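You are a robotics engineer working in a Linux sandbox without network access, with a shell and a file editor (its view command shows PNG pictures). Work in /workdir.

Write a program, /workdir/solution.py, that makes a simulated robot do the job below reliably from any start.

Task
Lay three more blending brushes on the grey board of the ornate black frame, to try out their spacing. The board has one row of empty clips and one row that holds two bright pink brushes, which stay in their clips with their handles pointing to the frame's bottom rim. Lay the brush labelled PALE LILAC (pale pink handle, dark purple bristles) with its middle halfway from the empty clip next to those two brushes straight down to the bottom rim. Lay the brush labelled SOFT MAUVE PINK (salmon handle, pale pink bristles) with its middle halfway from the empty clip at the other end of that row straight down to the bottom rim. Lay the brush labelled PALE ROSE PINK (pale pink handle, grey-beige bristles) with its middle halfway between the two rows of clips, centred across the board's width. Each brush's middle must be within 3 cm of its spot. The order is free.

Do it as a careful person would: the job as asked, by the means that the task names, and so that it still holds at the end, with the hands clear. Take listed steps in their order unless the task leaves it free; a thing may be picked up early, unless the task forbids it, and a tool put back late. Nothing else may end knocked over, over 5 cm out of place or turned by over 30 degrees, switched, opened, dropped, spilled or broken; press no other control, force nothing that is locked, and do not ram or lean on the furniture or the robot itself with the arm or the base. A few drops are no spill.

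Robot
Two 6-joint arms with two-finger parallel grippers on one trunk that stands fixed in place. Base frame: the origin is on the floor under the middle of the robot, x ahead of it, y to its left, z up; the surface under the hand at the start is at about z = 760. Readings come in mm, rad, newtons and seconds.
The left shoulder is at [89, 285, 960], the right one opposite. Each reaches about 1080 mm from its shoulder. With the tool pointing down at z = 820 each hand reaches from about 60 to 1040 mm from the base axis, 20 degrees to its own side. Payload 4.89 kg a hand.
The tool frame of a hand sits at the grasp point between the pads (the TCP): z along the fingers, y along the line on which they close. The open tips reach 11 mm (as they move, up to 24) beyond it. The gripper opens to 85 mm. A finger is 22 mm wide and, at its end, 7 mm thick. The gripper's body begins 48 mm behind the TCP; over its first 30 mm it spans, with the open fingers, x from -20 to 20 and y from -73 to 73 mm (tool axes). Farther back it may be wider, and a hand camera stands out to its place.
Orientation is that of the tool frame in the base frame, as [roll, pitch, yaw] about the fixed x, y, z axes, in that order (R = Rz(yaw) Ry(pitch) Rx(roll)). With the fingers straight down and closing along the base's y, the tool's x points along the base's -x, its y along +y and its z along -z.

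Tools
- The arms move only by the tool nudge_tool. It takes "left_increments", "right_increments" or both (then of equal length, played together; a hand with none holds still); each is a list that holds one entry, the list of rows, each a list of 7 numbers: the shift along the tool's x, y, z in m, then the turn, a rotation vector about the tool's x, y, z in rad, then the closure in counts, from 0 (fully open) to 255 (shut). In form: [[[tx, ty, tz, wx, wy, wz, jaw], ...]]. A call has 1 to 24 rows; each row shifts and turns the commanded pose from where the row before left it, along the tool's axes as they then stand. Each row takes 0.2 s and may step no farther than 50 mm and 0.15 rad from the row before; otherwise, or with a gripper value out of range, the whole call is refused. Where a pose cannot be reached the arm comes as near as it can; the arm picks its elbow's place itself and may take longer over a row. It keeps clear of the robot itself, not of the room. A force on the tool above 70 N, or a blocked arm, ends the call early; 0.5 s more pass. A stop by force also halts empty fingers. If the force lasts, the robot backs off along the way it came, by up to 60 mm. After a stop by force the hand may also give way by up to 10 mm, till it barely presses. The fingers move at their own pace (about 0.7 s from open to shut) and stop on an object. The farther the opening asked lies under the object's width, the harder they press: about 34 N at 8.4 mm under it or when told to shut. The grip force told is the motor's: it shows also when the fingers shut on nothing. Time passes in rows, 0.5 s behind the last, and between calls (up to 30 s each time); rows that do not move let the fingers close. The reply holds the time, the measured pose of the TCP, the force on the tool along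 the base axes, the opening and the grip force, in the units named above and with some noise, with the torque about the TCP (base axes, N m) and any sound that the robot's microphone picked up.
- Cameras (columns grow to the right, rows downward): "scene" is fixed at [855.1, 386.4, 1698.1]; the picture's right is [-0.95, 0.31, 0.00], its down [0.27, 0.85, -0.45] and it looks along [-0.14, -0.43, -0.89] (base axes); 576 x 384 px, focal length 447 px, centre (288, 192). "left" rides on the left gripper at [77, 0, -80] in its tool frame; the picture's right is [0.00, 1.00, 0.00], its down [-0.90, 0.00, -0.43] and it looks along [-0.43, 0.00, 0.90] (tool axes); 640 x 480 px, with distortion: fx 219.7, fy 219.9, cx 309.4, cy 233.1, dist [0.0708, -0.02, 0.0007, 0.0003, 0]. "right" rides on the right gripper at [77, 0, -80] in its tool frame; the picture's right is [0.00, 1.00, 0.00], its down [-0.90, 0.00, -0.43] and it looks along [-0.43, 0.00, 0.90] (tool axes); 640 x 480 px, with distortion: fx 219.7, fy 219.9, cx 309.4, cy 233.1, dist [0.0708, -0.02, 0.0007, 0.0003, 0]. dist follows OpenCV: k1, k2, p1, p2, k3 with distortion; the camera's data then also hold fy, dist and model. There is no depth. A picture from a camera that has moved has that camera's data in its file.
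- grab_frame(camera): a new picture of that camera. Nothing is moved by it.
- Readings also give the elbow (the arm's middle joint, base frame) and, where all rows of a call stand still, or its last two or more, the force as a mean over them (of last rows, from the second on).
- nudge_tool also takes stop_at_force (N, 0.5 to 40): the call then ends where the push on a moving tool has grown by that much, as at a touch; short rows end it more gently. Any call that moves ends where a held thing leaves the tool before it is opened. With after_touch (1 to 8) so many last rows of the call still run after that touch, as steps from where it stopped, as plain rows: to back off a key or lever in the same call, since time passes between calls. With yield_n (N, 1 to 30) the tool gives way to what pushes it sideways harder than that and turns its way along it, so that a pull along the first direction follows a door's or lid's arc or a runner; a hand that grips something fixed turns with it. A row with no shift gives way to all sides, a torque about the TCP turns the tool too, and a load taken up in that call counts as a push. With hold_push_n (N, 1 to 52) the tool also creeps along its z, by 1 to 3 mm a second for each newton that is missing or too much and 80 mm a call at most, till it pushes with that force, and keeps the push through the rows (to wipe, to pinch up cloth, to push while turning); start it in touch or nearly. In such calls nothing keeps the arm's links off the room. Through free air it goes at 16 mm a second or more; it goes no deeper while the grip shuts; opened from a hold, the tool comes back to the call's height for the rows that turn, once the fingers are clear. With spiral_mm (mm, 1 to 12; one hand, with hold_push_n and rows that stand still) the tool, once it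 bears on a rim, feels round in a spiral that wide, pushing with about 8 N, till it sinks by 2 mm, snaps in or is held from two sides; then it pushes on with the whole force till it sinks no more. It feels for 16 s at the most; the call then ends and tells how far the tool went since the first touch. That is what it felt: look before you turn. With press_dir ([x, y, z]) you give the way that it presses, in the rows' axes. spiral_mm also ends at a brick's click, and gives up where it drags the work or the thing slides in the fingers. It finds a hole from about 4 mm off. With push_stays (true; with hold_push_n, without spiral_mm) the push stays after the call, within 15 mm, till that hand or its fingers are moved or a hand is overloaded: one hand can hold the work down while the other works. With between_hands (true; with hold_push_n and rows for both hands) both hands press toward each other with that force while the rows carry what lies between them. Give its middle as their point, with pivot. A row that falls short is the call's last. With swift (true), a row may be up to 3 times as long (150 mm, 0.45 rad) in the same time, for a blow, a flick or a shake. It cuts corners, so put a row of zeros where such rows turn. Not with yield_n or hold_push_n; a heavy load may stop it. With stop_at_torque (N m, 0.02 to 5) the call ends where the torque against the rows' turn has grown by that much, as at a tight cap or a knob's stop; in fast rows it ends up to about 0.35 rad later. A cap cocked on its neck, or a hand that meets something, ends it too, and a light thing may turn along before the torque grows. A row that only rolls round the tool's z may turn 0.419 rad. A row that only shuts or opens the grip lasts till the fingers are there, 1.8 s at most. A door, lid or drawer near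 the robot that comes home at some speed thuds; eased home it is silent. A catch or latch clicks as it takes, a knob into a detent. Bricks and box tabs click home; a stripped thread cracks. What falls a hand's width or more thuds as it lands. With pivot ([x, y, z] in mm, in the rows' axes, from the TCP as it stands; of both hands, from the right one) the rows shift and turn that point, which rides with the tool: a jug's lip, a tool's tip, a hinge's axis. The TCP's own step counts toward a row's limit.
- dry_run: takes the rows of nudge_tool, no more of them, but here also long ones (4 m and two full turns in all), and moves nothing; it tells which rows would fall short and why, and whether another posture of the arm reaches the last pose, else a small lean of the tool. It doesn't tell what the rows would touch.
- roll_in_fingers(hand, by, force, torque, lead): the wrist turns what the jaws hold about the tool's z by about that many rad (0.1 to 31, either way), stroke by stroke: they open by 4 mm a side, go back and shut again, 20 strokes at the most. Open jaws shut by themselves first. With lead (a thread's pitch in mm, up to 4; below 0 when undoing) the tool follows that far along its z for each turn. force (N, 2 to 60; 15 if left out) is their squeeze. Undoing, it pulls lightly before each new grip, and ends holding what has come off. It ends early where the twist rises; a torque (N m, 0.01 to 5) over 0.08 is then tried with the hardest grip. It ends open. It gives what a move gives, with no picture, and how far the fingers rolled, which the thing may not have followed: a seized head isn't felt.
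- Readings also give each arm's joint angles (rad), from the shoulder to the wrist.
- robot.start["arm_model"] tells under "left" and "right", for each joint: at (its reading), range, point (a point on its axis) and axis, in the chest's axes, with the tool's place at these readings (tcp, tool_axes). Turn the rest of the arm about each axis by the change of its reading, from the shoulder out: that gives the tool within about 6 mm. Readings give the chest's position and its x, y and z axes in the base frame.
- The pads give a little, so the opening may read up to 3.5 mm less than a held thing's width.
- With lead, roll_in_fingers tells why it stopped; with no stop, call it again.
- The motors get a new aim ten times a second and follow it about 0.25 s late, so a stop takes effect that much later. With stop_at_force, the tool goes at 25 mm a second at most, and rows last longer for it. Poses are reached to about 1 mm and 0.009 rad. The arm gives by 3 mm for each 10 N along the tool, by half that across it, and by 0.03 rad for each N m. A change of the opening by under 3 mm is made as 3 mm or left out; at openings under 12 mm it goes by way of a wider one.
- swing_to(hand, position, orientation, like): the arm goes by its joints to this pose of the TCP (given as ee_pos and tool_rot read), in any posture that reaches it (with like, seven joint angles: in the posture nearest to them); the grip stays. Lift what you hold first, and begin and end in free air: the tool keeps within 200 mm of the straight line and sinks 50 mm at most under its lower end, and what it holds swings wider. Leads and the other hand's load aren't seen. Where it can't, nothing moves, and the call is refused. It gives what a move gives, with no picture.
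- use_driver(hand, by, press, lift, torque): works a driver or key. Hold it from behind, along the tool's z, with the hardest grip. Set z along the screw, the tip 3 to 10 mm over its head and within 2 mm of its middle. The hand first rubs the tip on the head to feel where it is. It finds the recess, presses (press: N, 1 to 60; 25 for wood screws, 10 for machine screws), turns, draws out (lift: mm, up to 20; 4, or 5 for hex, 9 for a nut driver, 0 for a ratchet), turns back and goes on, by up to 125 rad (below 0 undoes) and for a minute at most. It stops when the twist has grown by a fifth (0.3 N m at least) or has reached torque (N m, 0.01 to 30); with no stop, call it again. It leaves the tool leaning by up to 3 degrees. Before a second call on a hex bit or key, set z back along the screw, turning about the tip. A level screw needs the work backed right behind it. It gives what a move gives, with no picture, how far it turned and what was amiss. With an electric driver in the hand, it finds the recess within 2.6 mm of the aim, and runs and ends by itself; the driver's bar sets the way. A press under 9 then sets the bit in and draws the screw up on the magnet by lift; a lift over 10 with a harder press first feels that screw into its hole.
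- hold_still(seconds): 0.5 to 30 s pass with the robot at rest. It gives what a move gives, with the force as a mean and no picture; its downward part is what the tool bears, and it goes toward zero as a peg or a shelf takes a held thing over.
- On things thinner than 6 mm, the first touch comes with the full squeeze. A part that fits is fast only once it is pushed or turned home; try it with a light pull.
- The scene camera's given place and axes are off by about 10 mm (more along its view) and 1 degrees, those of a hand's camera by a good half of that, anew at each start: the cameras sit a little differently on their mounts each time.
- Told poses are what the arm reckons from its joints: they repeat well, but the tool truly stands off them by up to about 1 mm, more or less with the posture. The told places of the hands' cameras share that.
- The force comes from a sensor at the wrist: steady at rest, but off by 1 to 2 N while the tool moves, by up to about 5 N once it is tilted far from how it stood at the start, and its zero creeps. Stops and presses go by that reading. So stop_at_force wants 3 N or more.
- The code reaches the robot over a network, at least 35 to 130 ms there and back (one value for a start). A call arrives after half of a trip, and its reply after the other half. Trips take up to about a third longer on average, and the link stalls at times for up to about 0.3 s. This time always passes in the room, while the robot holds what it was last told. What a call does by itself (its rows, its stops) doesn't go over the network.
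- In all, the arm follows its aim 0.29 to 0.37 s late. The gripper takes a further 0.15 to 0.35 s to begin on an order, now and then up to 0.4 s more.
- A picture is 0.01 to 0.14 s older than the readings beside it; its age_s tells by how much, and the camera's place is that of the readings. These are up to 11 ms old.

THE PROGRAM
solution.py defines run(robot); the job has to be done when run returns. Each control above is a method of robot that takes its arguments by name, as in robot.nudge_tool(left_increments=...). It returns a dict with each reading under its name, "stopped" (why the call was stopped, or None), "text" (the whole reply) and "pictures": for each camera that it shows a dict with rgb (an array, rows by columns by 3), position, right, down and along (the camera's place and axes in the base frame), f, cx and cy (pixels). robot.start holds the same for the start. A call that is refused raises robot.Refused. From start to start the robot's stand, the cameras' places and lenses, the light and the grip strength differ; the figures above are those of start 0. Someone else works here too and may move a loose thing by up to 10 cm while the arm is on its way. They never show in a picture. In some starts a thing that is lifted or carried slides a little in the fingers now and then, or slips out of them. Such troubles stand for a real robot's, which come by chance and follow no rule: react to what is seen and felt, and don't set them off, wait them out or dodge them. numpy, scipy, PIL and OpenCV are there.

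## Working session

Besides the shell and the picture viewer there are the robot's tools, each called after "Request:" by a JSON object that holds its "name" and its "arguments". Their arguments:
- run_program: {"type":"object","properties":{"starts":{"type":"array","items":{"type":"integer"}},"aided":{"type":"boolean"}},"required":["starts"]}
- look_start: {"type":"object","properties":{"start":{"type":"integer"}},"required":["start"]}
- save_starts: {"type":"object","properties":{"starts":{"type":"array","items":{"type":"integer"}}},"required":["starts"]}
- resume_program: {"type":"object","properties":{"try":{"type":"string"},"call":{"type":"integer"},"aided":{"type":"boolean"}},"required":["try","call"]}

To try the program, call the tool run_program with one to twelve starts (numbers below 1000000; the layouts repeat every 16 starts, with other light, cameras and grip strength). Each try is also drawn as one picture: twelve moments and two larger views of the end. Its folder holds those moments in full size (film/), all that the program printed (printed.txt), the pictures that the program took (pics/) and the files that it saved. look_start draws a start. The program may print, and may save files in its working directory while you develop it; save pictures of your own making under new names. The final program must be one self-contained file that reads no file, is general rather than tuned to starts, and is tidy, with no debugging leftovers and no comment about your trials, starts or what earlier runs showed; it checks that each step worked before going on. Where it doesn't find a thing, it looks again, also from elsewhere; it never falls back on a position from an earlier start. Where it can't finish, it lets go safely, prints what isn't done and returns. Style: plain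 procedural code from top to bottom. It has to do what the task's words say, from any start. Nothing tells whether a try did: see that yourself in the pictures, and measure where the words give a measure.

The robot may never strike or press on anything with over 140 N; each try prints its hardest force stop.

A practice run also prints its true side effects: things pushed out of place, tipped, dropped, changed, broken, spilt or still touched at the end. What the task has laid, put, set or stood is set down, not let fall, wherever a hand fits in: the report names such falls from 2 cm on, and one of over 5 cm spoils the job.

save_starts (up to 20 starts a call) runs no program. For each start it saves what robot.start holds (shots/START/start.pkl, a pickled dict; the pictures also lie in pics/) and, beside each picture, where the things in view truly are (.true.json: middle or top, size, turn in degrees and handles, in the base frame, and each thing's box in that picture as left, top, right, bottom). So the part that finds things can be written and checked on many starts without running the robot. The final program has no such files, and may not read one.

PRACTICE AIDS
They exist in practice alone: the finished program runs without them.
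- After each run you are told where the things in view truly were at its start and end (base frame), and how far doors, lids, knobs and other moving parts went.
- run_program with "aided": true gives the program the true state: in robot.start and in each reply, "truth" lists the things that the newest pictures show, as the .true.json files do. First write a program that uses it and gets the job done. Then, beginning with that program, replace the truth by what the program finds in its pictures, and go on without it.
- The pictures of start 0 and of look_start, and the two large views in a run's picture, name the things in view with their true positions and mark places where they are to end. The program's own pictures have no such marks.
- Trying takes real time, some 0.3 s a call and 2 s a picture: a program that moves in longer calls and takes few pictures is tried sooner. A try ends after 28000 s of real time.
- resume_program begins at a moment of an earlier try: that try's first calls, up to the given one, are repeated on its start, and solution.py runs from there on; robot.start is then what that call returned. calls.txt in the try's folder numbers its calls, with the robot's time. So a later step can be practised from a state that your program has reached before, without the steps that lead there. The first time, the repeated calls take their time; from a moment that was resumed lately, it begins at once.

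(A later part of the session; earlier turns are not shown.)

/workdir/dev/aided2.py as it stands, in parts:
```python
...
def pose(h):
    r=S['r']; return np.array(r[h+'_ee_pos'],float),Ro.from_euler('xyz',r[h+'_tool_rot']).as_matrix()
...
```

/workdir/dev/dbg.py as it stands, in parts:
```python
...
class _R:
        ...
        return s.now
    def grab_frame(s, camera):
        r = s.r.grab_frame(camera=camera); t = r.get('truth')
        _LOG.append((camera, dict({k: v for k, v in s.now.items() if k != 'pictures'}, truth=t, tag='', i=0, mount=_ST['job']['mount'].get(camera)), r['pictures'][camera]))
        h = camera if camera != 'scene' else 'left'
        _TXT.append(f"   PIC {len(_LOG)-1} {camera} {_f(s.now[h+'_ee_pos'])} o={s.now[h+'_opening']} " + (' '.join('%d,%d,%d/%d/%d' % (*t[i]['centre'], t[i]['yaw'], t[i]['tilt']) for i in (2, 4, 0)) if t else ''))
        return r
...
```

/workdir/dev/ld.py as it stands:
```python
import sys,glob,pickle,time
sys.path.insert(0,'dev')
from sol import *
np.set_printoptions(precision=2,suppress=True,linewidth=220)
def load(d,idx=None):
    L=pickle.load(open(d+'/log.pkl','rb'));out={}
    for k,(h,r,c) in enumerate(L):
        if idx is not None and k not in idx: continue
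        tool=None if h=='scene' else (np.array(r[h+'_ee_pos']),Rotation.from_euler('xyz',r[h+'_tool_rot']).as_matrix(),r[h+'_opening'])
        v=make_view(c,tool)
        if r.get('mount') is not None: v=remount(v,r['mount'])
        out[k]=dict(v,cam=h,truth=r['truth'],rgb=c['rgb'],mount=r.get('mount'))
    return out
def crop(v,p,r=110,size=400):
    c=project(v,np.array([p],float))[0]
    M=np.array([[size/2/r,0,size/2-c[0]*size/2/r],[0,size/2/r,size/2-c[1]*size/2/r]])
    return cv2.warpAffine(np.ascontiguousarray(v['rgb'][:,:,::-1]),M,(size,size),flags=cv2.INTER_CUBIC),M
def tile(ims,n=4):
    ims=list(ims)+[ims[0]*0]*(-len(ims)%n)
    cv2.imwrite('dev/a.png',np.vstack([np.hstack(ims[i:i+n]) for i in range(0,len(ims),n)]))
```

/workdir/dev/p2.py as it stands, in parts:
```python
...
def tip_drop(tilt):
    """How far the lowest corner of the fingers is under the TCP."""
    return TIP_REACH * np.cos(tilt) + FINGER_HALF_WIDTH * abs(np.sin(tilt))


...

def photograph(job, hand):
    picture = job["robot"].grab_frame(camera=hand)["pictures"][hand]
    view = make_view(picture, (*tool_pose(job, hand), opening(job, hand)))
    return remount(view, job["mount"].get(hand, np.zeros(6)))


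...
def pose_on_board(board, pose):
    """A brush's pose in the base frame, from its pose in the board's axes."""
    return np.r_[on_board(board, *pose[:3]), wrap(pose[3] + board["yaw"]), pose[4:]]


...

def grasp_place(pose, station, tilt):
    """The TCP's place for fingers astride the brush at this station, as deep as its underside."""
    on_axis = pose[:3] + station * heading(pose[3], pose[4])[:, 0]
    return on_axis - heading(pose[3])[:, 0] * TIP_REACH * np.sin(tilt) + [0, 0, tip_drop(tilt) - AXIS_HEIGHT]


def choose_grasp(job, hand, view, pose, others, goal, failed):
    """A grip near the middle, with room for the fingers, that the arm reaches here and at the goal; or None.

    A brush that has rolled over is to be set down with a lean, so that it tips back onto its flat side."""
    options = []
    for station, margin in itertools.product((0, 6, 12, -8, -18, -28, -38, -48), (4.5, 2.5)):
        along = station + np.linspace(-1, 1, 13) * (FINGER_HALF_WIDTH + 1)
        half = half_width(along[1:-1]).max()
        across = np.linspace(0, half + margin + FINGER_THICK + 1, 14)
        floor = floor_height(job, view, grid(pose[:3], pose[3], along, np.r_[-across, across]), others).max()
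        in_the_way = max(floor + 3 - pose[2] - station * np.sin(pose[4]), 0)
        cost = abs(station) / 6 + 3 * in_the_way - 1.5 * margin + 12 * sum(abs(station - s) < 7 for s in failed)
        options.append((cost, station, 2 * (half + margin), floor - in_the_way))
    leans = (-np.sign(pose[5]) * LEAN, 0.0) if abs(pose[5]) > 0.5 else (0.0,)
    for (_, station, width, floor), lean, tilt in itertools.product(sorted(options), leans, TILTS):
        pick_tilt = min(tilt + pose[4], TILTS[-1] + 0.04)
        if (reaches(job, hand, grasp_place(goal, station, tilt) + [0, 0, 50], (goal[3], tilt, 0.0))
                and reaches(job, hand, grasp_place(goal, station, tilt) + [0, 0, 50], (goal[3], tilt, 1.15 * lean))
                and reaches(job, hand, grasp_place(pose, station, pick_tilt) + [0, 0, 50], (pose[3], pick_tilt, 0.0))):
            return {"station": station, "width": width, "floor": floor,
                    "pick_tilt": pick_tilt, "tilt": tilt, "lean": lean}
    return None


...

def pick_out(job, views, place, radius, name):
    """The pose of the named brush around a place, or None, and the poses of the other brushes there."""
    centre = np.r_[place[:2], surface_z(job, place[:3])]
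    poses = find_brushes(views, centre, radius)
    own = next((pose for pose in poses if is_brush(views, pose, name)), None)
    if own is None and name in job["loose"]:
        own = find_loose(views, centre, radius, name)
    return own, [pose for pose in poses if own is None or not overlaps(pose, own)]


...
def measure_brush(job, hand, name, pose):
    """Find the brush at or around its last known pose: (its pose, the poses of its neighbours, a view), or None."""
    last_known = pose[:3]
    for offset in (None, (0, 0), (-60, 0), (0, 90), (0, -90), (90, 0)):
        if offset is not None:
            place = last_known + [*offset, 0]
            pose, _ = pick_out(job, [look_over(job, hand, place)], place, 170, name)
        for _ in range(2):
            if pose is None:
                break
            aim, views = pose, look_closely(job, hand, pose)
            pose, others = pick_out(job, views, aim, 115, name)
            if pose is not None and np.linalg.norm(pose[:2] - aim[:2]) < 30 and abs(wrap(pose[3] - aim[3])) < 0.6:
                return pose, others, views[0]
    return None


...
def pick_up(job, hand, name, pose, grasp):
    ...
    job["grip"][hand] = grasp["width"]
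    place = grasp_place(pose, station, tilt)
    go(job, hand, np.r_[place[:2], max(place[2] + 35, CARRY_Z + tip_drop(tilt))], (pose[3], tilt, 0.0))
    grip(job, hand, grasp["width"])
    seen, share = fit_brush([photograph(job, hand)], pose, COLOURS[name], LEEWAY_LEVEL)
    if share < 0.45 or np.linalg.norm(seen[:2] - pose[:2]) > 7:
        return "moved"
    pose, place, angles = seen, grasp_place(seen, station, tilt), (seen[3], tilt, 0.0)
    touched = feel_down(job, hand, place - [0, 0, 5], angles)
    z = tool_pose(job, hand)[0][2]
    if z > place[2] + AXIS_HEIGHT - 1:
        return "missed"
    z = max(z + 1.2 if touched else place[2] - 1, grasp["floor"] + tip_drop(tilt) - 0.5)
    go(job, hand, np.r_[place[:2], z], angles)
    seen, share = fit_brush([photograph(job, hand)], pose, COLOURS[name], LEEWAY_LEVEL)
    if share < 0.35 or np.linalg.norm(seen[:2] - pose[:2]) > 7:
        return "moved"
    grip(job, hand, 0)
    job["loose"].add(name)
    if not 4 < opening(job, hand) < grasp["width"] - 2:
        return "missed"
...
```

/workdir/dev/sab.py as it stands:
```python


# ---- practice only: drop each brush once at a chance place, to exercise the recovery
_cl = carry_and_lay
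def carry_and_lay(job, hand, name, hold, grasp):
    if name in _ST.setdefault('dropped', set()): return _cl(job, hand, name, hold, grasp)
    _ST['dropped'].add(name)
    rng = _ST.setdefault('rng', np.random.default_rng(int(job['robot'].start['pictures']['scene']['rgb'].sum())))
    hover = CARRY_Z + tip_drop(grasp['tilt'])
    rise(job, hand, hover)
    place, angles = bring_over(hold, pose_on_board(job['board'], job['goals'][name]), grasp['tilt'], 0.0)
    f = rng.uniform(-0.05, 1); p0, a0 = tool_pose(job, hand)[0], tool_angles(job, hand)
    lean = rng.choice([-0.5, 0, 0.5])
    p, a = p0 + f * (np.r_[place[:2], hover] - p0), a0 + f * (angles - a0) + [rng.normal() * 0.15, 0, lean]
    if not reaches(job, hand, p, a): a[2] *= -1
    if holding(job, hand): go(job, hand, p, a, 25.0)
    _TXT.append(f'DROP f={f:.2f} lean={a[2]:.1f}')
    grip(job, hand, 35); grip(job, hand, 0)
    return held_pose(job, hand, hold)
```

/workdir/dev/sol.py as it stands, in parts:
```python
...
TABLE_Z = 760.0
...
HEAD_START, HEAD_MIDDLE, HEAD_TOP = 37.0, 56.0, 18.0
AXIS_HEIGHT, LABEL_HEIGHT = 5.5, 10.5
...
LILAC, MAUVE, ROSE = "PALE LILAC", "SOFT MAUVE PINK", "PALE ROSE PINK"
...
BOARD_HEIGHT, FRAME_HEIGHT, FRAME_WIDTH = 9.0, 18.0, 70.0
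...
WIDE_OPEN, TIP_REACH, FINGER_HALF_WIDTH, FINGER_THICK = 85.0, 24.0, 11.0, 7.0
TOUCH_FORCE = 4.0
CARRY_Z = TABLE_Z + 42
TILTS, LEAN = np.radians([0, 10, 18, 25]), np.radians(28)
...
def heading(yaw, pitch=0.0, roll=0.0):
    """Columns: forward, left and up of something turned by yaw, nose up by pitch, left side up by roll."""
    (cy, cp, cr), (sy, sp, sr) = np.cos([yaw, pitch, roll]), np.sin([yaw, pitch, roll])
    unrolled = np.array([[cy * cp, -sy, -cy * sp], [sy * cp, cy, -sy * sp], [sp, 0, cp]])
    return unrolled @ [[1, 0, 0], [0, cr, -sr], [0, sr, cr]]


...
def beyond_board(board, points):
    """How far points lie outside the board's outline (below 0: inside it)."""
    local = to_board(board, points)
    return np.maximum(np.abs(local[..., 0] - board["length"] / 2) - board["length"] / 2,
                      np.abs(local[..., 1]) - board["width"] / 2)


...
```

```bash
cd /workdir && python3 - <<'E'
s=open('dev/p2.py').read()
def rep(a,b):
    global s
    assert s.count(a)==1,(a,s.count(a)); s=s.replace(a,b)
rep('''def photograph(job, hand):
''','''def photograph(job, hand):
    """A view by the hand's camera, once the arm has come to rest."""
    job["now"] = job["robot"].hold_still(seconds=0.5)
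''')
rep('''    """The TCP's place for fingers astride the brush at this station, as deep as its underside."""
    on_axis = pose[:3] + station * heading(pose[3], pose[4])[:, 0]
    return on_axis - heading(pose[3])[:, 0] * TIP_REACH * np.sin(tilt) + [0, 0, tip_drop(tilt) - AXIS_HEIGHT]
''','''    """The TCP's place for fingers astride the brush at this station, as deep as its handle's underside."""
    ahead = heading(pose[3])[:, 0] * TIP_REACH * np.sin(tilt)
    return core(pose, station) - ahead + [0, 0, tip_drop(tilt) - AXIS_HEIGHT]
''')
rep('''def grasp_place(''','''def core(pose, station):
    """The middle of the brush's cross-section at this station."""
    return pose[:3] + heading(*pose[3:]) @ [station, 0, (station > HEAD_START) * (HEAD_TOP - AXIS_HEIGHT) / 2]


def grasp_place(''')
rep("itertools.product((0, 6, 12, -8, -18, -28, -38, -48), (4.5, 2.5))","itertools.product(GRIP_STATIONS, (4.5, 2.5))")
rep("floor + 3 - pose[2] - station * np.sin(pose[4])","floor + 3 - core(pose, station)[2]")
rep("place - [0, 0, 5], angles)","place - [0, 0, 6], angles)")
rep("else place[2] - 1, grasp","else place[2] - 2, grasp")
open('dev/p2.py','w').write(s)
s=open('dev/p1.py').read()
rep("TOUCH_FORCE = 4.0\n","GRIP_STATIONS = (0, 6, 12, 20, -8, -18, -28, -38, -48, 49, 58)\nTOUCH_FORCE = 4.0\n")
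open('dev/p1.py','w').write(s)
s=open('dev/dbg.py').read()
rep("    def grab_frame(s","    def hold_still(s, **k): s.now = s.r.hold_still(**k); return s.now\n    def grab_frame(s")
open('dev/dbg.py','w').write(s)
s=open('dev/sab.py').read()
rep("if name in _ST","if name != LILAC or name in _ST")
rep("rng.uniform(-0.05, 1)","rng.uniform(0.55, 0.8)")
rep("[-0.5, 0, 0.5]","[-0.3, 0, 0]")
s+='''
_cg, _GS = choose_grasp, GRIP_STATIONS
def choose_grasp(job, *a):
    global GRIP_STATIONS
    GRIP_STATIONS = (49,) if ROSE in job['laid'] and MAUVE not in job['loose'] else _GS
    return _cg(job, *a)
'''
open('dev/sab2.py','w').write(s)
E
cat dev/p1.py dev/p2.py > dev/sol.py; cat dev/p1.py dev/p2.py dev/dbg.py dev/sab2.py > solution.py; export OMP_NUM_THREADS=1; python3 - <<'E'
import sys; sys.path.insert(0,'dev')
import solution
from ld import *
class R: start=pickle.load(open(sorted(glob.glob('shots/*/start.pkl'))[0],'rb'))
d='runs/010_start13'; job=pickle.load(open(d+'/job.pkl','rb')); job['robot']=R; V=load(d,[63,64,90,91,59,60])
for k in (60,64,91):
    views=[V[k],V[k-1]]; p,o=pick_out(job,views,np.array(V[k]['truth'][0]['centre']),115,LILAC); f=[]
    for _ in range(3):
        g=choose_grasp(job,'right',views[0],p,o,pose_on_board(job['board'],job['goals'][LILAC]),f); f.append(g['station']); print(k,p,{k:round(float(v),2) for k,v in g.items()})
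E
```

```text
60 [ 825.49 -229.1   763.02    0.15   -0.04    0.  ] {'station': 6.0, 'width': 20.2, 'floor': 759.77, 'pick_tilt': -0.04, 'tilt': 0.0, 'lean': 0.0}
60 [ 825.49 -229.1   763.02    0.15   -0.04    0.  ] {'station': 20.0, 'width': 16.77, 'floor': 759.18, 'pick_tilt': 0.13, 'tilt': 0.17, 'lean': 0.0}
60 [ 825.49 -229.1   763.02    0.15   -0.04    0.  ] {'station': 49.0, 'width': 33.02, 'floor': 760.0, 'pick_tilt': 0.13, 'tilt': 0.17, 'lean': 0.0}
64 [ 861.05 -114.19  779.19    0.4    -0.03    0.  ] {'station': 12.0, 'width': 18.23, 'floor': 775.79, 'pick_tilt': 0.14, 'tilt': 0.17, 'lean': 0.0}
64 [ 861.05 -114.19  779.19    0.4    -0.03    0.  ] {'station': 20.0, 'width': 16.77, 'floor': 775.52, 'pick_tilt': 0.14, 'tilt': 0.17, 'lean': 0.0}
64 [ 861.05 -114.19  779.19    0.4    -0.03    0.  ] {'station': 0.0, 'width': 18.6, 'floor': 776.19, 'pick_tilt': -0.03, 'tilt': 0.0, 'lean': 0.0}
91 [ 864.72 -111.33  778.25    0.36    0.04   -0.46] {'station': 20.0, 'width': 16.77, 'floor': 775.99, 'pick_tilt': 0.21, 'tilt': 0.17, 'lean': 0.0}
91 [ 864.72 -111.33  778.25    0.36    0.04   -0.46] {'station': 12.0, 'width': 18.23, 'floor': 775.69, 'pick_tilt': 0.21, 'tilt': 0.17, 'lean': 0.0}
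91 [ 864.72 -111.33  778.25    0.36    0.04   -0.46] {'station': 0.0, 'width': 22.6, 'floor': 775.25, 'pick_tilt': 0.04, 'tilt': 0.0, 'lean': 0.0}
```

```bash
cd /workdir && python3 - <<'E'
s=open('dev/p2.py').read()
def rep(a,b):
    global s
    assert s.count(a)==1,(a,s.count(a)); s=s.replace(a,b)
rep('''def pick_out(''','''def resting(job, pose):
    """The pose with neither handle nor head sunk into the table or the board."""
    ends = pose[:3] + np.outer([-50, 50], heading(*pose[3:])[:, 0])
    z = np.maximum(ends[:, 2], TABLE_Z + AXIS_HEIGHT + BOARD_HEIGHT * (beyond_board(job["board"], ends) < 0))
    return np.r_[pose[:2], z.mean(), pose[3], np.arcsin((z[1] - z[0]) / 100), pose[5]]


def pick_out(''')
rep("return pose, others, views[0]","return resting(job, pose), others, views[0]")
rep('''        cost = abs(station) / 6 + 3 * in_the_way - 1.5 * margin + 12 * sum(abs(station - s) < 7 for s in failed)
''','''        misses = sum(abs(station - other) < 7 for other in failed)
        cost = abs(station) / 6 + in_the_way * (2 + in_the_way) - 1.5 * margin + 12 * misses
''')
open('dev/p2.py','w').write(s)
E
sed -i 's/-48, 49, 58)/-48, 41, 54)/' dev/p1.py; sed -i 's/(49,)/(41,)/' dev/sab2.py
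cat dev/p1.py dev/p2.py > dev/sol.py; cat dev/p1.py dev/p2.py dev/dbg.py dev/sab2.py > solution.py; export OMP_NUM_THREADS=1; python3 - <<'E'
import sys; sys.path.insert(0,'dev')
import solution
from ld import *
class R: start=pickle.load(open(sorted(glob.glob('shots/*/start.pkl'))[0],'rb'))
d='runs/010_start13'; job=pickle.load(open(d+'/job.pkl','rb')); job['robot']=R; V=load(d,[63,64,90,91,59,60])
for k in (60,64,91):
    views=[V[k],V[k-1]]; p,o=pick_out(job,views,np.array(V[k]['truth'][0]['centre']),115,LILAC); f=[]; p=resting(job,p)
    for _ in range(3):
        g=choose_grasp(job,'right',views[0],p,o,pose_on_board(job['board'],job['goals'][LILAC]),f); f.append(g['station']); print(k,p,{k:round(float(v),2) for k,v in g.items()})
E
```

```text
60 [ 825.49 -229.1   765.5     0.15    0.      0.  ] {'station': 6.0, 'width': 20.2, 'floor': 760.0, 'pick_tilt': 0.0, 'tilt': 0.0, 'lean': 0.0}
60 [ 825.49 -229.1   765.5     0.15    0.      0.  ] {'station': 20.0, 'width': 16.77, 'floor': 760.0, 'pick_tilt': 0.17, 'tilt': 0.17, 'lean': 0.0}
60 [ 825.49 -229.1   765.5     0.15    0.      0.  ] {'station': 41.0, 'width': 31.5, 'floor': 760.0, 'pick_tilt': 0.17, 'tilt': 0.17, 'lean': 0.0}
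64 [ 861.05 -114.19  779.19    0.4    -0.03    0.  ] {'station': 20.0, 'width': 16.77, 'floor': 775.52, 'pick_tilt': 0.14, 'tilt': 0.17, 'lean': 0.0}
64 [ 861.05 -114.19  779.19    0.4    -0.03    0.  ] {'station': 12.0, 'width': 18.23, 'floor': 775.79, 'pick_tilt': 0.14, 'tilt': 0.17, 'lean': 0.0}
64 [ 861.05 -114.19  779.19    0.4    -0.03    0.  ] {'station': 0.0, 'width': 18.6, 'floor': 776.19, 'pick_tilt': -0.03, 'tilt': 0.0, 'lean': 0.0}
91 [ 864.72 -111.33  778.25    0.36    0.04   -0.46] {'station': 20.0, 'width': 16.77, 'floor': 775.99, 'pick_tilt': 0.21, 'tilt': 0.17, 'lean': 0.0}
91 [ 864.72 -111.33  778.25    0.36    0.04   -0.46] {'station': 12.0, 'width': 18.23, 'floor': 775.69, 'pick_tilt': 0.21, 'tilt': 0.17, 'lean': 0.0}
91 [ 864.72 -111.33  778.25    0.36    0.04   -0.46] {'station': 20.0, 'width': 16.77, 'floor': 775.99, 'pick_tilt': 0.21, 'tilt': 0.17, 'lean': 0.0}
```

Request:
{"name": "run_program", "arguments": {"starts": [13,14,17], "aided": true}}

```text
start 13: the program ran to its end; ended at 323 s after 238 calls; force stops 0; side effects: none; picture: runs/011_start13/film.png
truly, at the start (base frame, mm): blending brush middle [825.0, -229.0, 772.0], turned 9.0 degrees; fourth lower clip space top [846.0, -32.0, 769.0], turned -90.0 degrees; blending brush middle [866.0, 226.0, 772.0], turned -11.0 degrees; board middle top [995.0, -10.0, 769.0], turned -90.0 degrees; blending brush middle [878.0, 269.0, 772.0], turned 8.0 degrees; lower board space top [845.0, 30.0, 769.0], turned -90.0 degrees; blending brush middle [828.0, -294.0, 772.0], turned -1.0 degrees; blending brush middle [837.0, -260.0, 772.0], turned -5.0 degrees; blending brush middle [826.0, -323.0, 772.0], turned 1.0 degrees; blending brush middle [829.0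, -353.0, 772.0], turned 5.0 degrees; blending brush middle [822.0, -379.0, 772.0], turned 4.0 degrees; label strip middle [692.0, -487.0, 760.0], its own corners [[695.0, -451.0, 761.0], [680.0, -522.0, 761.0], [689.0, -524.0, 761.0], [704.0, -452.0, 761.0]], 100% lying open; label strip middle [724.0, -502.0, 761.0], its own corners [[715.0, -468.0, 762.0], [724.0, -537.0, 762.0], [733.0, -536.0, 762.0], [724.0, -467.0, 762.0]], 100% lying open; label strip middle [752.0, -491.0, 761.0], its own corners [[753.0, -456.0, 762.0], [742.0, -525.0, 763.0], [751.0, -526.0, 763.0], [762.0, -457.0, 762.0]], 100% lying open; blending brush middle [844.0, -403.0, 772.0], turned 7.0 degrees; blending brush middle [872.0, -105.0, 781.0], turned -1.0 degrees
truly, at the end (base frame, mm): blending brush middle [871.0, -33.0, 781.0], turned 20.0 degrees; fourth lower clip space top [848.0, -33.0, 769.0], turned -90.0 degrees; blending brush middle [983.0, -11.0, 781.0], turned -35.0 degrees; board middle top [996.0, -11.0, 769.0], turned -90.0 degrees; blending brush middle [869.0, 78.0, 781.0], turned -21.0 degrees; lower board space top [846.0, 29.0, 769.0], turned -90.0 degrees; label strip middle [692.0, -487.0, 760.0], its own corners [[695.0, -451.0, 761.0], [680.0, -522.0, 761.0], [689.0, -524.0, 761.0], [704.0, -452.0, 761.0]], 100% lying open; label strip middle [724.0, -502.0, 761.0], its own corners [[715.0, -468.0, 762.0], [724.0, -537.0, 762.0], [733.0, -536.0, 762.0], [724.0, -467.0, 762.0]], 100% lying open; label strip middle [752.0, -491.0, 761.0], its own corners [[753.0, -456.0, 762.0], [742.0, -525.0, 763.0], [751.0, -526.0, 763.0], [762.0, -457.0, 762.0]], 100% lying open; label strip middle [780.0, -513.0, 760.0], its own corners [[766.0, -478.0, 761.0], [785.0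, -551.0, 761.0], [793.0, -548.0, 761.0], [775.0, -476.0, 761.0]], 100% lying open; blank card middle [800.0, 465.0, 760.0], turned -86.0 degrees; label strip middle [812.0, -506.0, 761.0], its own corners [[791.0, -475.0, 761.0], [825.0, -542.0, 761.0], [833.0, -538.0, 761.0], [799.0, -471.0, 761.0]], 100% lying open; blending brush middle [822.0, -379.0, 772.0], turned 4.0 degrees; loose clip tongue middle [730.0, -648.0, 771.0], turned to -0.0 degrees (shut 0.0, open 28.0); blending brush middle [829.0, -353.0, 772.0], turned 5.0 degrees; adhesive clip middle [731.0, -648.0, 765.0], turned -10.0 degrees
truly, parts that move: loose clip tongue turns from 0 (shut) to 28 (open) degrees: -0 at the start, -0 to -0 on the way, -0 at the end; loose clip tongue turns from 0 (shut) to 28 (open) degrees: -0 at the start, -0 to -0 on the way, -0 at the end; first lower clip tongue turns from 0 (shut) to 28 (open) degrees: -0 at the start, -0 to -0 on the way, -0 at the end; second lower clip tongue turns from 0 (shut) to 28 (open) degrees: -0 at the start, -0 to -0 on the way, -0 at the end; loose clip tongue turns from 0 (shut) to 28 (open) degrees: -0 at the start, -0 to -0 on the way, -0 at the end; third lower clip tongue turns from 0 (shut) to 28 (open) degrees: -0 at the start, -0 to -0 on the way, -0 at the end; first upper clip tongue turns from 0 (shut) to 28 (open) degrees: -0 at the start, -0 to -0 on the way, -0 at the end; second upper clip tongue turns from 0 (shut) to 28 (open) degrees: -0 at the start, -0 to -0 on the way, -0 at the end
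PALE LILAC slipped out of the fingers; looking for it.
PALE ROSE PINK lies flat on the board, 1 mm from its spot.
SOFT MAUVE PINK lies flat on the board, 17 mm from its spot.
PALE LILAC lies flat on the board, 18 mm from its spot.
cpu 53 pics 65

start 14: the program ran to its end; ended at 489 s after 339 calls; force stops 0; side effects: none; picture: runs/011_start14/film.png
truly, at the start (base frame, mm): blending brush middle [775.0, -279.0, 772.0], turned 9.0 degrees; fourth lower clip space top [796.0, -82.0, 769.0], turned -90.0 degrees; blending brush middle [816.0, 176.0, 772.0], turned -11.0 degrees; board middle top [945.0, -60.0, 769.0], turned -90.0 degrees; blending brush middle [828.0, 219.0, 772.0], turned 8.0 degrees; lower board space top [795.0, -20.0, 769.0], turned -90.0 degrees; blank card middle [750.0, 415.0, 760.0], turned -86.0 degrees; blending brush middle [821.0, 292.0, 772.0], turned -1.0 degrees; blending brush middle [824.0, 255.0, 772.0], turned -1.0 degrees; blending brush middle [787.0, -310.0, 772.0], turned -5.0 degrees; blending brush middle [778.0, -344.0, 772.0], turned -1.0 degrees; blending brush middle [822.0, -155.0, 781.0], turned -1.0 degrees; blending brush middle [776.0, -373.0, 772.0], turned 1.0 degrees; sixth lower clip tongue middle [854.0, -158.0, 776.0], turned to -0.0 degrees (shut 0.0, open 28.0); blending brush middle [829.0, -120.0, 781.0], turned 2.0 degrees; blending brush middle [779.0, -403.0, 772.0], turned 5.0 degrees
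truly, at the end (base frame, mm): blending brush middle [820.0, -76.0, 781.0], turned 17.0 degrees; fourth lower clip space top [796.0, -79.0, 769.0], turned -90.0 degrees; blending brush middle [934.0, -56.0, 781.0], turned -35.0 degrees; board middle top [945.0, -58.0, 769.0], turned -90.0 degrees; blending brush middle [819.0, 31.0, 781.0], turned -19.0 degrees; lower board space top [796.0, -17.0, 769.0], turned -90.0 degrees; label strip middle [642.0, -537.0, 760.0], its own corners [[645.0, -501.0, 761.0], [630.0, -572.0, 761.0], [639.0, -574.0, 761.0], [654.0, -502.0, 761.0]], 100% lying open; label strip middle [674.0, -552.0, 761.0], its own corners [[665.0, -518.0, 762.0], [674.0, -587.0, 762.0], [683.0, -586.0, 762.0], [674.0, -517.0, 762.0]], 100% lying open; blank card middle [750.0, 415.0, 760.0], turned -86.0 degrees; label strip middle [702.0, -541.0, 761.0], its own corners [[703.0, -506.0, 762.0], [692.0, -575.0, 763.0], [701.0, -576.0, 763.0], [712.0, -507.0, 762.0]], 100% lying open; blending brush middle [772.0, -429.0, 772.0], turned 4.0 degrees; blending brush middle [779.0, -403.0, 772.0], turned 5.0 degrees; label strip middle [730.0, -563.0, 760.0], its own corners [[716.0, -528.0, 761.0], [735.0, -601.0, 761.0], [743.0, -598.0, 761.0], [725.0, -526.0, 761.0]], 100% lying open; blending brush middle [776.0, -373.0, 772.0], turned 1.0 degrees; blending brush middle [778.0, -344.0, 772.0], turned -1.0 degrees; blending brush middle [794.0, -453.0, 772.0], turned 7.0 degrees
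truly, parts that move: sixth lower clip tongue turns from 0 (shut) to 28 (open) degrees: -0 at the start, -0 to 1.1 on the way, -0 at the end; first lower clip tongue turns from 0 (shut) to 28 (open) degrees: -0 at the start, -0 to -0 on the way, -0 at the end; second lower clip tongue turns from 0 (shut) to 28 (open) degrees: -0 at the start, -0 to -0 on the way, -0 at the end; third lower clip tongue turns from 0 (shut) to 28 (open) degrees: -0 at the start, -0 to -0 on the way, -0 at the end; first upper clip tongue turns from 0 (shut) to 28 (open) degrees: -0 at the start, -0 to -0 on the way, -0 at the end; fourth lower clip tongue turns from 0 (shut) to 28 (open) degrees: -0 at the start, -0 to -0 on the way, -0 at the end; third upper clip tongue turns from 0 (shut) to 28 (open) degrees: -0 at the start, -0 to -0 on the way, -0 at the end; fifth lower clip tongue turns from 0 (shut) to 28 (open) degrees: -0 at the start, -0 to -0 on the way, -0 at the end
PALE ROSE PINK slipped out of the fingers; looking for it.
PALE LILAC slipped out of the fingers; looking for it.
SOFT MAUVE PINK slipped out of the fingers; looking for it.
PALE ROSE PINK lies flat on the board, 3 mm from its spot.
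SOFT MAUVE PINK lies flat on the board, 18 mm from its spot.
PALE LILAC lies flat on the board, 19 mm from its spot.
cpu 86 pics 92

start 17: the program ran to its end; ended at 352 s after 255 calls; force stops 0; side effects: none; picture: runs/011_start17/film.png
truly, at the start (base frame, mm): blending brush middle [825.0, -229.0, 772.0], turned 9.0 degrees; fourth lower clip space top [846.0, -32.0, 769.0], turned -90.0 degrees; blending brush middle [866.0, 226.0, 772.0], turned -11.0 degrees; board middle top [995.0, -10.0, 769.0], turned -90.0 degrees; blending brush middle [878.0, 269.0, 772.0], turned 8.0 degrees; lower board space top [845.0, 30.0, 769.0], turned -90.0 degrees; blending brush middle [874.0, 305.0, 772.0], turned -1.0 degrees; blending brush middle [871.0, 342.0, 772.0], turned -1.0 degrees; blank card middle [800.0, 465.0, 760.0], turned -86.0 degrees; first lower clip tongue middle [904.0, 84.0, 776.0], turned to -0.0 degrees (shut 0.0, open 28.0); third lower clip tongue middle [905.0, 5.0, 776.0], turned to -0.0 degrees (shut 0.0, open 28.0); blending brush middle [837.0, -260.0, 772.0], turned -5.0 degrees; blending brush middle [828.0, -294.0, 772.0], turned -1.0 degrees; fourth lower clip tongue middle [906.0, -34.0, 776.0], turned to -0.0 degrees (shut 0.0, open 28.0); blending brush middle [826.0, -323.0, 772.0], turned 1.0 degrees; backing paper middle [1007.0, 284.0, 761.0], its own corners [[996.0, 293.0, 763.0], [995.0, 277.0, 763.0], [1019.0, 275.0, 761.0], [1020.0, 290.0, 761.0]], 100% lying open
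truly, at the end (base frame, mm): blending brush middle [870.0, -27.0, 775.0], turned 18.0 degrees; fourth lower clip space top [846.0, -32.0, 769.0], turned -90.0 degrees; blending brush middle [980.0, -10.0, 781.0], turned -34.0 degrees; board middle top [995.0, -10.0, 769.0], turned -90.0 degrees; blending brush middle [868.0, 78.0, 781.0], turned -18.0 degrees; lower board space top [845.0, 30.0, 769.0], turned -90.0 degrees; label strip middle [692.0, -487.0, 760.0], its own corners [[695.0, -451.0, 761.0], [680.0, -522.0, 761.0], [689.0, -524.0, 761.0], [704.0, -452.0, 761.0]], 100% lying open; label strip middle [724.0, -502.0, 761.0], its own corners [[715.0, -468.0, 762.0], [724.0, -537.0, 762.0], [733.0, -536.0, 762.0], [724.0, -467.0, 762.0]], 100% lying open; label strip middle [752.0, -491.0, 761.0], its own corners [[753.0, -456.0, 762.0], [742.0, -525.0, 763.0], [751.0, -526.0, 763.0], [762.0, -457.0, 762.0]], 100% lying open; label strip middle [780.0, -513.0, 760.0], its own corners [[766.0, -478.0, 761.0], [785.0, -551.0, 761.0], [793.0, -548.0, 761.0], [775.0, -476.0, 761.0]], 100% lying open; blank card middle [800.0, 465.0, 760.0], turned -86.0 degrees; label strip middle [812.0, -506.0, 761.0], its own corners [[791.0, -475.0, 761.0], [825.0, -542.0, 761.0], [833.0, -538.0, 761.0], [799.0, -471.0, 761.0]], 100% lying open; blending brush middle [822.0, -379.0, 772.0], turned 4.0 degrees; adhesive clip middle [757.0, -618.0, 765.0], turned -78.0 degrees; loose clip tongue middle [730.0, -648.0, 771.0], turned to -0.0 degrees (shut 0.0, open 28.0); blending brush middle [829.0, -353.0, 772.0], turned 5.0 degrees
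truly, parts that move: first lower clip tongue turns from 0 (shut) to 28 (open) degrees: -0 at the start, -0 to -0 on the way, -0 at the end; third lower clip tongue turns from 0 (shut) to 28 (open) degrees: -0 at the start, -0 to -0 on the way, -0 at the end; fourth lower clip tongue turns from 0 (shut) to 28 (open) degrees: -0 at the start, -0 to -0 on the way, -0 at the end; loose clip tongue turns from 0 (shut) to 28 (open) degrees: -0 at the start, -0 to -0 on the way, -0 at the end; second lower clip tongue turns from 0 (shut) to 28 (open) degrees: -0 at the start, -0 to -0 on the way, -0 at the end; first upper clip tongue turns from 0 (shut) to 28 (open) degrees: -0 at the start, -0 to -0 on the way, -0 at the end; second upper clip tongue turns from 0 (shut) to 28 (open) degrees: -0 at the start, -0 to -0 on the way, -0 at the end; fifth lower clip tongue turns from 0 (shut) to 28 (open) degrees: -0 at the start, -0 to -0 on the way, -0 at the end
PALE LILAC slipped out of the fingers; looking for it.
PALE ROSE PINK lies flat on the board, 1 mm from its spot.
SOFT MAUVE PINK lies flat on the board, 18 mm from its spot.
PALE LILAC lies flat on the board, 21 mm from its spot.
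cpu 73 pics 70
```

```bash
cd /workdir; python3 dev/sh.py runs/011_* | cut -c1-150 | grep -v "off_spot\|(ro)"
```

```text
== runs/011_start13
  pink ['779.4', '779.0']
     grasp  {0 22.6 760.0 0.44 0.44 0.00}
     grasp  {-8 25.7 769.0 0.43 0.44 0.00}
83.3 measure_brush(ma) -> [878.3 269.3 765.9 0.13 -0.01 0.00] | T 878,269,772/8/0 pic 17 n 2 
     grasp  {41 31.5 768.8 0.17 0.17 0.00}
90.9 pick_up(ma) -> missed | T 878,269,772/8/0 pic 18 n 1  0.99 802.8
98.1 measure_brush(ma) -> [878.3 269.2 765.9 0.13 -0.01 0.00] | T 878,269,772/8/0 pic 20 n 2 
     grasp  {41 31.5 768.8 0.17 0.17 0.00}
106.6 pick_up(ma) -> missed | T 878,269,772/8/0 pic 21 n 1  0.99 802.5
112.7 measure_brush(ma) -> [878.3 269.1 766.3 0.13 -0.02 0.00] | T 878,269,772/8/0 pic 23 n 2 
     grasp  {41 31.5 768.9 0.16 0.17 0.00}
120.5 pick_up(ma) -> missed | T 878,269,772/8/0 pic 24 n 1  0.99 802.1
126.8 measure_brush(ma) -> [878.3 269.3 765.9 0.13 -0.01 0.00] | T 878,269,772/8/0 pic 26 n 2 
     grasp  {41 31.5 768.8 0.17 0.17 0.00}
134.4 pick_up(ma) -> missed | T 878,269,772/8/0 pic 27 n 1  0.99 802.2
141.6 measure_brush(ma) -> [878.5 269.3 766.1 0.13 -0.01 0.00] | T 878,269,772/8/0 pic 29 n 2 
     grasp  {41 31.5 768.9 0.16 0.17 0.00}
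150.3 pick_up(ma) -> missed | T 878,269,772/8/0 pic 30 n 1  0.99 802.1
156.5 measure_brush(ma) -> [878.4 269.1 765.8 0.13 -0.01 0.00] | T 878,269,772/8/0 pic 32 n 2 
     grasp  {41 31.5 768.8 0.17 0.17 0.00}
164.1 pick_up(ma) -> missed | T 878,269,772/8/0 pic 33 n 1  0.99 800.7
170.7 measure_brush(ma) -> [878.2 269.3 765.8 0.13 -0.01 0.00] | T 878,269,772/8/0 pic 35 n 2 
     grasp  {41 31.5 768.8 0.17 0.17 0.00}
178.7 pick_up(ma) -> missed | T 878,269,772/8/0 pic 36 n 1  0.99 799.3
185.3 measure_brush(ma) -> [878.3 269.3 766.3 0.13 -0.02 0.00] | T 878,269,772/8/0 pic 38 n 2 
     grasp  {41 31.5 768.9 0.16 0.17 0.00}
197.2 pick_up(ma) -> [40.7 -0.00 23.0] | T 878,269,772/8/0 pic 40 n 2  0.99 0.99 793.9
205.5 carry_and_lay(ma) -> [870.5 78.4 774.6 -0.37 0.00 -0.00] | T 869,79,803/-21/1 pic 41 n 1 o=24.8 0.99 804.3
212.9 measure_brush(ma) -> [868.0 79.3 774.7 -0.37 0.00 0.00] | T 868,79,781/-21/0 pic 43 n 2 
     grasp  {0 22.6 769.0 0.00 0.00 0.00}
  pink ['775.8', '775.8']
260.0 measure_brush(li) -> [825.1 -229.3 765.5 0.15 0.00 0.00] | T 825,-229,772/9/0 pic 54 n 11 
     grasp  {6 20.2 760.0 0.00 0.00 0.00}
273.0 pick_up(li) -> [5.7 0.00 19.5] | T 825,-229,772/9/0 pic 56 n 2  0.97 0.74 784.2
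STOP stopped in row 1 (hand): the held thing the tool; the commanded pose is now the measured one
DROP f=0.66 lean=-0.3
286.6 measure_brush(li) -> [804.8 -233.5 765.5 0.12 0.00 0.00] | T 808,-231,772/9/0 pic 58 n 2 
     grasp  {20 12.8 760.0 0.17 0.17 0.00}
298.5 pick_up(li) -> [19.0 0.00 18.4] | T 808,-231,772/9/0 pic 60 n 2  0.99 0.72 785.7
306.7 carry_and_lay(li) -> [871.6 -32.5 777.4 0.35 0.00 0.01] | T 870,-32,813/20/1 pic 61 n 1 o=7.1 0.54 798.9
314.3 measure_brush(li) -> [871.4 -33.6 774.5 0.35 0.00 0.00] | T 871,-33,781/20/0 pic 63 n 2 
     grasp  {0 22.6 769.0 0.00 0.00 0.00}
== runs/011_start14
  pink ['774.8', '774.7']
     grasp  {0 22.6 760.0 0.43 0.44 0.00}
     grasp  {0 22.6 760.0 0.44 0.44 0.00}
STOP stopped in row 6 (hand): the held thing the tool; the commanded pose is now the measured one
     grasp  {-38 29.8 760.0 0.43 0.31 0.00}
     grasp  {0 22.6 769.0 0.42 0.44 0.00}
140.1 measure_brush(ma) -> [827.7 219.3 766.4 0.13 -0.01 0.00] | T 828,219,772/8/0 pic 28 n 2 
     grasp  {41 31.5 769.4 -0.01 0.00 0.00}
147.8 pick_up(ma) -> missed | T 828,219,772/8/0 pic 29 n 1  0.99 805.9
154.8 measure_brush(ma) -> [827.6 219.2 766.0 0.13 -0.01 0.00] | T 828,219,772/8/0 pic 31 n 2 
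     grasp  {41 31.5 768.8 -0.01 0.00 0.00}
162.5 pick_up(ma) -> missed | T 828,219,772/8/0 pic 32 n 1  0.99 806.0
169.4 measure_brush(ma) -> [827.7 219.1 766.5 0.13 -0.01 0.00] | T 828,219,772/8/0 pic 34 n 2 
     grasp  {41 31.5 769.4 -0.01 0.00 0.00}
178.0 pick_up(ma) -> missed | T 828,219,772/8/0 pic 35 n 1  0.99 805.1
185.6 measure_brush(ma) -> [827.8 219.1 766.0 0.13 -0.01 0.00] | T 828,219,772/8/0 pic 37 n 2 
     grasp  {41 31.5 768.8 -0.01 0.00 0.00}
194.4 pick_up(ma) -> missed | T 828,219,772/8/0 pic 38 n 1  0.99 805.9
201.2 measure_brush(ma) -> [827.7 219.1 765.8 0.13 -0.01 0.00] | T 828,219,772/8/0 pic 40 n 2 
     grasp  {41 31.5 768.8 -0.01 0.00 0.00}
208.3 pick_up(ma) -> missed | T 828,219,772/8/0 pic 41 n 1  0.99 804.6
215.8 measure_brush(ma) -> [827.8 219.2 766.2 0.13 -0.01 0.00] | T 828,219,772/8/0 pic 43 n 2 
     grasp  {41 31.5 769.1 -0.01 0.00 0.00}
224.8 pick_up(ma) -> missed | T 828,219,772/8/0 pic 44 n 1  0.99 802.9
231.5 measure_brush(ma) -> [827.8 219.2 765.9 0.13 -0.01 0.00] | T 828,219,772/8/0 pic 46 n 2 
     grasp  {41 31.5 768.8 -0.01 0.00 0.00}
239.7 pick_up(ma) -> missed | T 828,219,772/8/0 pic 47 n 1  0.99 801.7
247.4 measure_brush(ma) -> [827.7 219.2 766.0 0.13 -0.01 0.00] | T 828,219,772/8/0 pic 49 n 2 
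     grasp  {41 27.5 760.0 -0.01 0.00 0.00}
255.2 pick_up(ma) -> missed | T 828,219,772/8/0 pic 50 n 1  0.99 796.6
263.1 measure_brush(ma) -> [827.8 219.1 766.4 0.13 -0.01 0.00] | T 828,219,772/8/0 pic 52 n 2 
     grasp  {41 27.5 760.0 -0.01 0.00 0.00}
271.3 pick_up(ma) -> missed | T 828,219,772/8/0 pic 53 n 1  0.99 796.2
278.3 measure_brush(ma) -> [827.6 219.1 766.2 0.13 -0.01 0.00] | T 828,219,772/8/0 pic 55 n 2 
     grasp  {41 31.5 760.0 -0.01 0.00 0.00}
286.8 pick_up(ma) -> missed | T 828,219,772/8/0 pic 56 n 1  0.99 796.3
294.4 measure_brush(ma) -> [827.8 219.1 766.2 0.13 -0.01 0.00] | T 828,219,772/8/0 pic 58 n 2 
     grasp  {41 31.5 760.0 -0.01 0.00 0.00}
  pink ['774.8', '774.9']
348.8 measure_brush(li) -> [775.3 -278.5 765.5 0.15 0.00 0.00] | T 775,-279,772/9/0 pic 69 n 11 
     grasp  {41 31.5 760.0 0.00 0.00 0.00}
361.3 pick_up(li) -> [40.8 -0.00 22.2] | T 775,-279,772/9/0 pic 71 n 2  0.79 0.71
DROP f=0.68 lean=0.0
375.2 measure_brush(li) -> [808.5 -133.7 778.0 -0.03 0.02 0.20] | T 809,-135,787/-2/7 pic 73 n 2  0.64
     grasp  {41 31.5 781.8 0.02 0.00 0.00}
393.5 pick_up(li) -> [40.5 0.00 26.4] | T 809,-135,787/-2/11 pic 75 n 2  0.65 0.62 801.9
400.9 carry_and_lay(li) -> [820.1 -76.2 776.9 0.29 -0.01 -0.00] | T 820,-77,813/17/6 pic 76 n 1 o=24.1 0.60 803.2
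409.1 measure_brush(li) -> [820.1 -76.5 774.5 0.29 0.00 0.00] | T 820,-76,781/17/0 pic 78 n 2 
     grasp  {41 31.5 777.8 0.00 0.00 0.00}
426.0 measure_brush(ma) -> [827.7 219.2 765.9 0.13 -0.01 0.00] | T 828,219,772/8/0 pic 81 n 3 
     grasp  {0 22.6 760.0 -0.01 0.00 0.00}
438.8 pick_up(ma) -> [-0.29 0.00 19.3] | T 828,219,772/8/0 pic 83 n 2  0.99 1.00 784.0
STOP stopped in row 3 (hand): the held thing the tool; the commanded pose is now the measured one
441.4 carry_and_lay(ma) -> [827.4 218.9 806.7 0.13 -0.01 0.00] | T 828,219,772/8/0 pic 83 n 0 o=22.4
449.4 measure_brush(ma) -> [822.9 218.9 765.9 0.13 -0.01 0.00] | T 823,218,772/8/0 pic 85 n 2 
     grasp  {0 22.6 760.0 -0.01 0.00 0.00}
462.9 pick_up(ma) -> [0.62 -0.00 19.2] | T 823,218,772/8/0 pic 87 n 2  0.99 1.00 784.0
471.9 carry_and_lay(ma) -> [819.3 31.0 775.3 -0.34 -0.00 -0.00] | T 818,29,813/-19/1 pic 88 n 1 o=12.2 1.00 794.5
480.1 measure_brush(ma) -> [818.7 31.4 775.2 -0.34 -0.00 0.00] | T 819,31,781/-19/0 pic 90 n 2 
     grasp  {0 22.6 769.0 -0.00 0.00 0.00}
== runs/011_start17
  pink ['778.6', '778.5']
     grasp  {0 22.6 760.0 0.45 0.44 0.00}
     grasp  {0 22.6 769.0 0.44 0.44 0.00}
83.1 measure_brush(ma) -> [876.8 270.6 765.8 0.13 -0.01 0.00] | T 878,269,772/8/0 pic 17 n 2 
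     grasp  {41 31.5 768.8 0.17 0.17 0.00}
90.9 pick_up(ma) -> missed | T 878,269,772/8/0 pic 18 n 1  0.99 803.5
97.0 measure_brush(ma) -> [877.0 270.6 765.7 0.13 -0.00 0.00] | T 878,269,772/8/0 pic 20 n 2 
     grasp  {41 31.5 768.8 0.17 0.17 0.00}
103.8 pick_up(ma) -> missed | T 878,269,772/8/0 pic 21 n 1  0.99 803.5
109.9 measure_brush(ma) -> [877.1 270.5 766.1 0.13 -0.01 0.00] | T 878,269,772/8/0 pic 23 n 2 
     grasp  {41 31.5 768.9 0.16 0.17 0.00}
117.3 pick_up(ma) -> missed | T 878,269,772/8/0 pic 24 n 1  0.99 803.1
123.4 measure_brush(ma) -> [876.9 270.4 765.8 0.13 -0.01 0.00] | T 878,269,772/8/0 pic 26 n 2 
     grasp  {41 31.5 768.8 0.17 0.17 0.00}
131.0 pick_up(ma) -> missed | T 878,269,772/8/0 pic 27 n 1  0.99 803.3
137.1 measure_brush(ma) -> [876.9 270.5 765.9 0.13 -0.01 0.00] | T 878,269,772/8/0 pic 29 n 2 
     grasp  {41 31.5 768.9 0.17 0.17 0.00}
144.6 pick_up(ma) -> missed | T 878,269,772/8/0 pic 30 n 1  0.99 803.0
150.8 measure_brush(ma) -> [876.8 270.5 765.5 0.13 0.00 0.00] | T 878,269,772/8/0 pic 32 n 2 
     grasp  {41 31.5 768.8 0.17 0.17 0.00}
158.4 pick_up(ma) -> missed | T 878,269,772/8/0 pic 33 n 1  0.99 801.2
164.7 measure_brush(ma) -> [876.9 270.4 765.7 0.13 -0.00 0.00] | T 878,269,772/8/0 pic 35 n 2 
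     grasp  {41 31.5 768.8 0.17 0.17 0.00}
171.8 pick_up(ma) -> missed | T 878,269,772/8/0 pic 36 n 1  0.99 800.9
178.3 measure_brush(ma) -> [876.9 270.6 765.9 0.13 -0.01 0.00] | T 878,269,772/8/0 pic 38 n 2 
     grasp  {41 31.5 768.8 0.17 0.17 0.00}
186.2 pick_up(ma) -> missed | T 878,269,772/8/0 pic 39 n 1  0.99 798.8
193.5 measure_brush(ma) -> [876.9 270.5 765.6 0.13 -0.00 0.00] | T 878,269,772/8/0 pic 41 n 2 
     grasp  {41 31.5 768.8 0.17 0.17 0.00}
206.0 pick_up(ma) -> [41.2 -0.00 23.6] | T 878,269,772/8/0 pic 43 n 2  0.99 0.99 794.9
214.2 carry_and_lay(ma) -> [867.9 79.8 774.5 -0.33 0.00 0.00] | T 869,78,803/-18/0 pic 44 n 1 o=23.5 0.99 805.0
221.5 measure_brush(ma) -> [866.9 80.1 774.5 -0.33 0.00 0.00] | T 868,78,781/-18/0 pic 46 n 2 
     grasp  {0 22.6 769.0 0.00 0.00 0.00}
  pink ['774.8', '774.7']
267.2 measure_brush(li) -> [824.9 -228.0 765.7 0.15 -0.00 0.00] | T 825,-229,772/9/0 pic 57 n 11 
     grasp  {6 20.2 760.0 -0.00 0.00 0.00}
279.5 pick_up(li) -> [6.8 -0.00 20.5] | T 825,-229,772/9/0 pic 59 n 2  0.96 0.96 785.2
DROP f=0.69 lean=-0.0
305.0 measure_brush(li) -> [828.5 -78.4 785.0 0.96 0.04 -3.11] | T 829,-79,779/55/178 pic 63 n 4  0.94 0.94
     grasp  {0 22.6 782.0 0.04 0.00 0.49}
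321.9 pick_up(li) -> [-0.70 -0.00 20.9] | T 829,-79,779/55/178 pic 65 n 2  0.82 0.80 803.4
330.0 carry_and_lay(li) -> [869.8 -28.2 781.0 0.29 -0.00 -2.65] | T 865,-31,804/18/179 pic 66 n 1 o=11.5 1.00 799.3
338.4 measure_brush(li) -> [869.2 -26.9 779.8 0.31 0.10 3.09] | T 870,-27,775/18/173 pic 68 n 2  0.87
     grasp  {0 22.6 769.0 0.27 0.17 -0.49}
```

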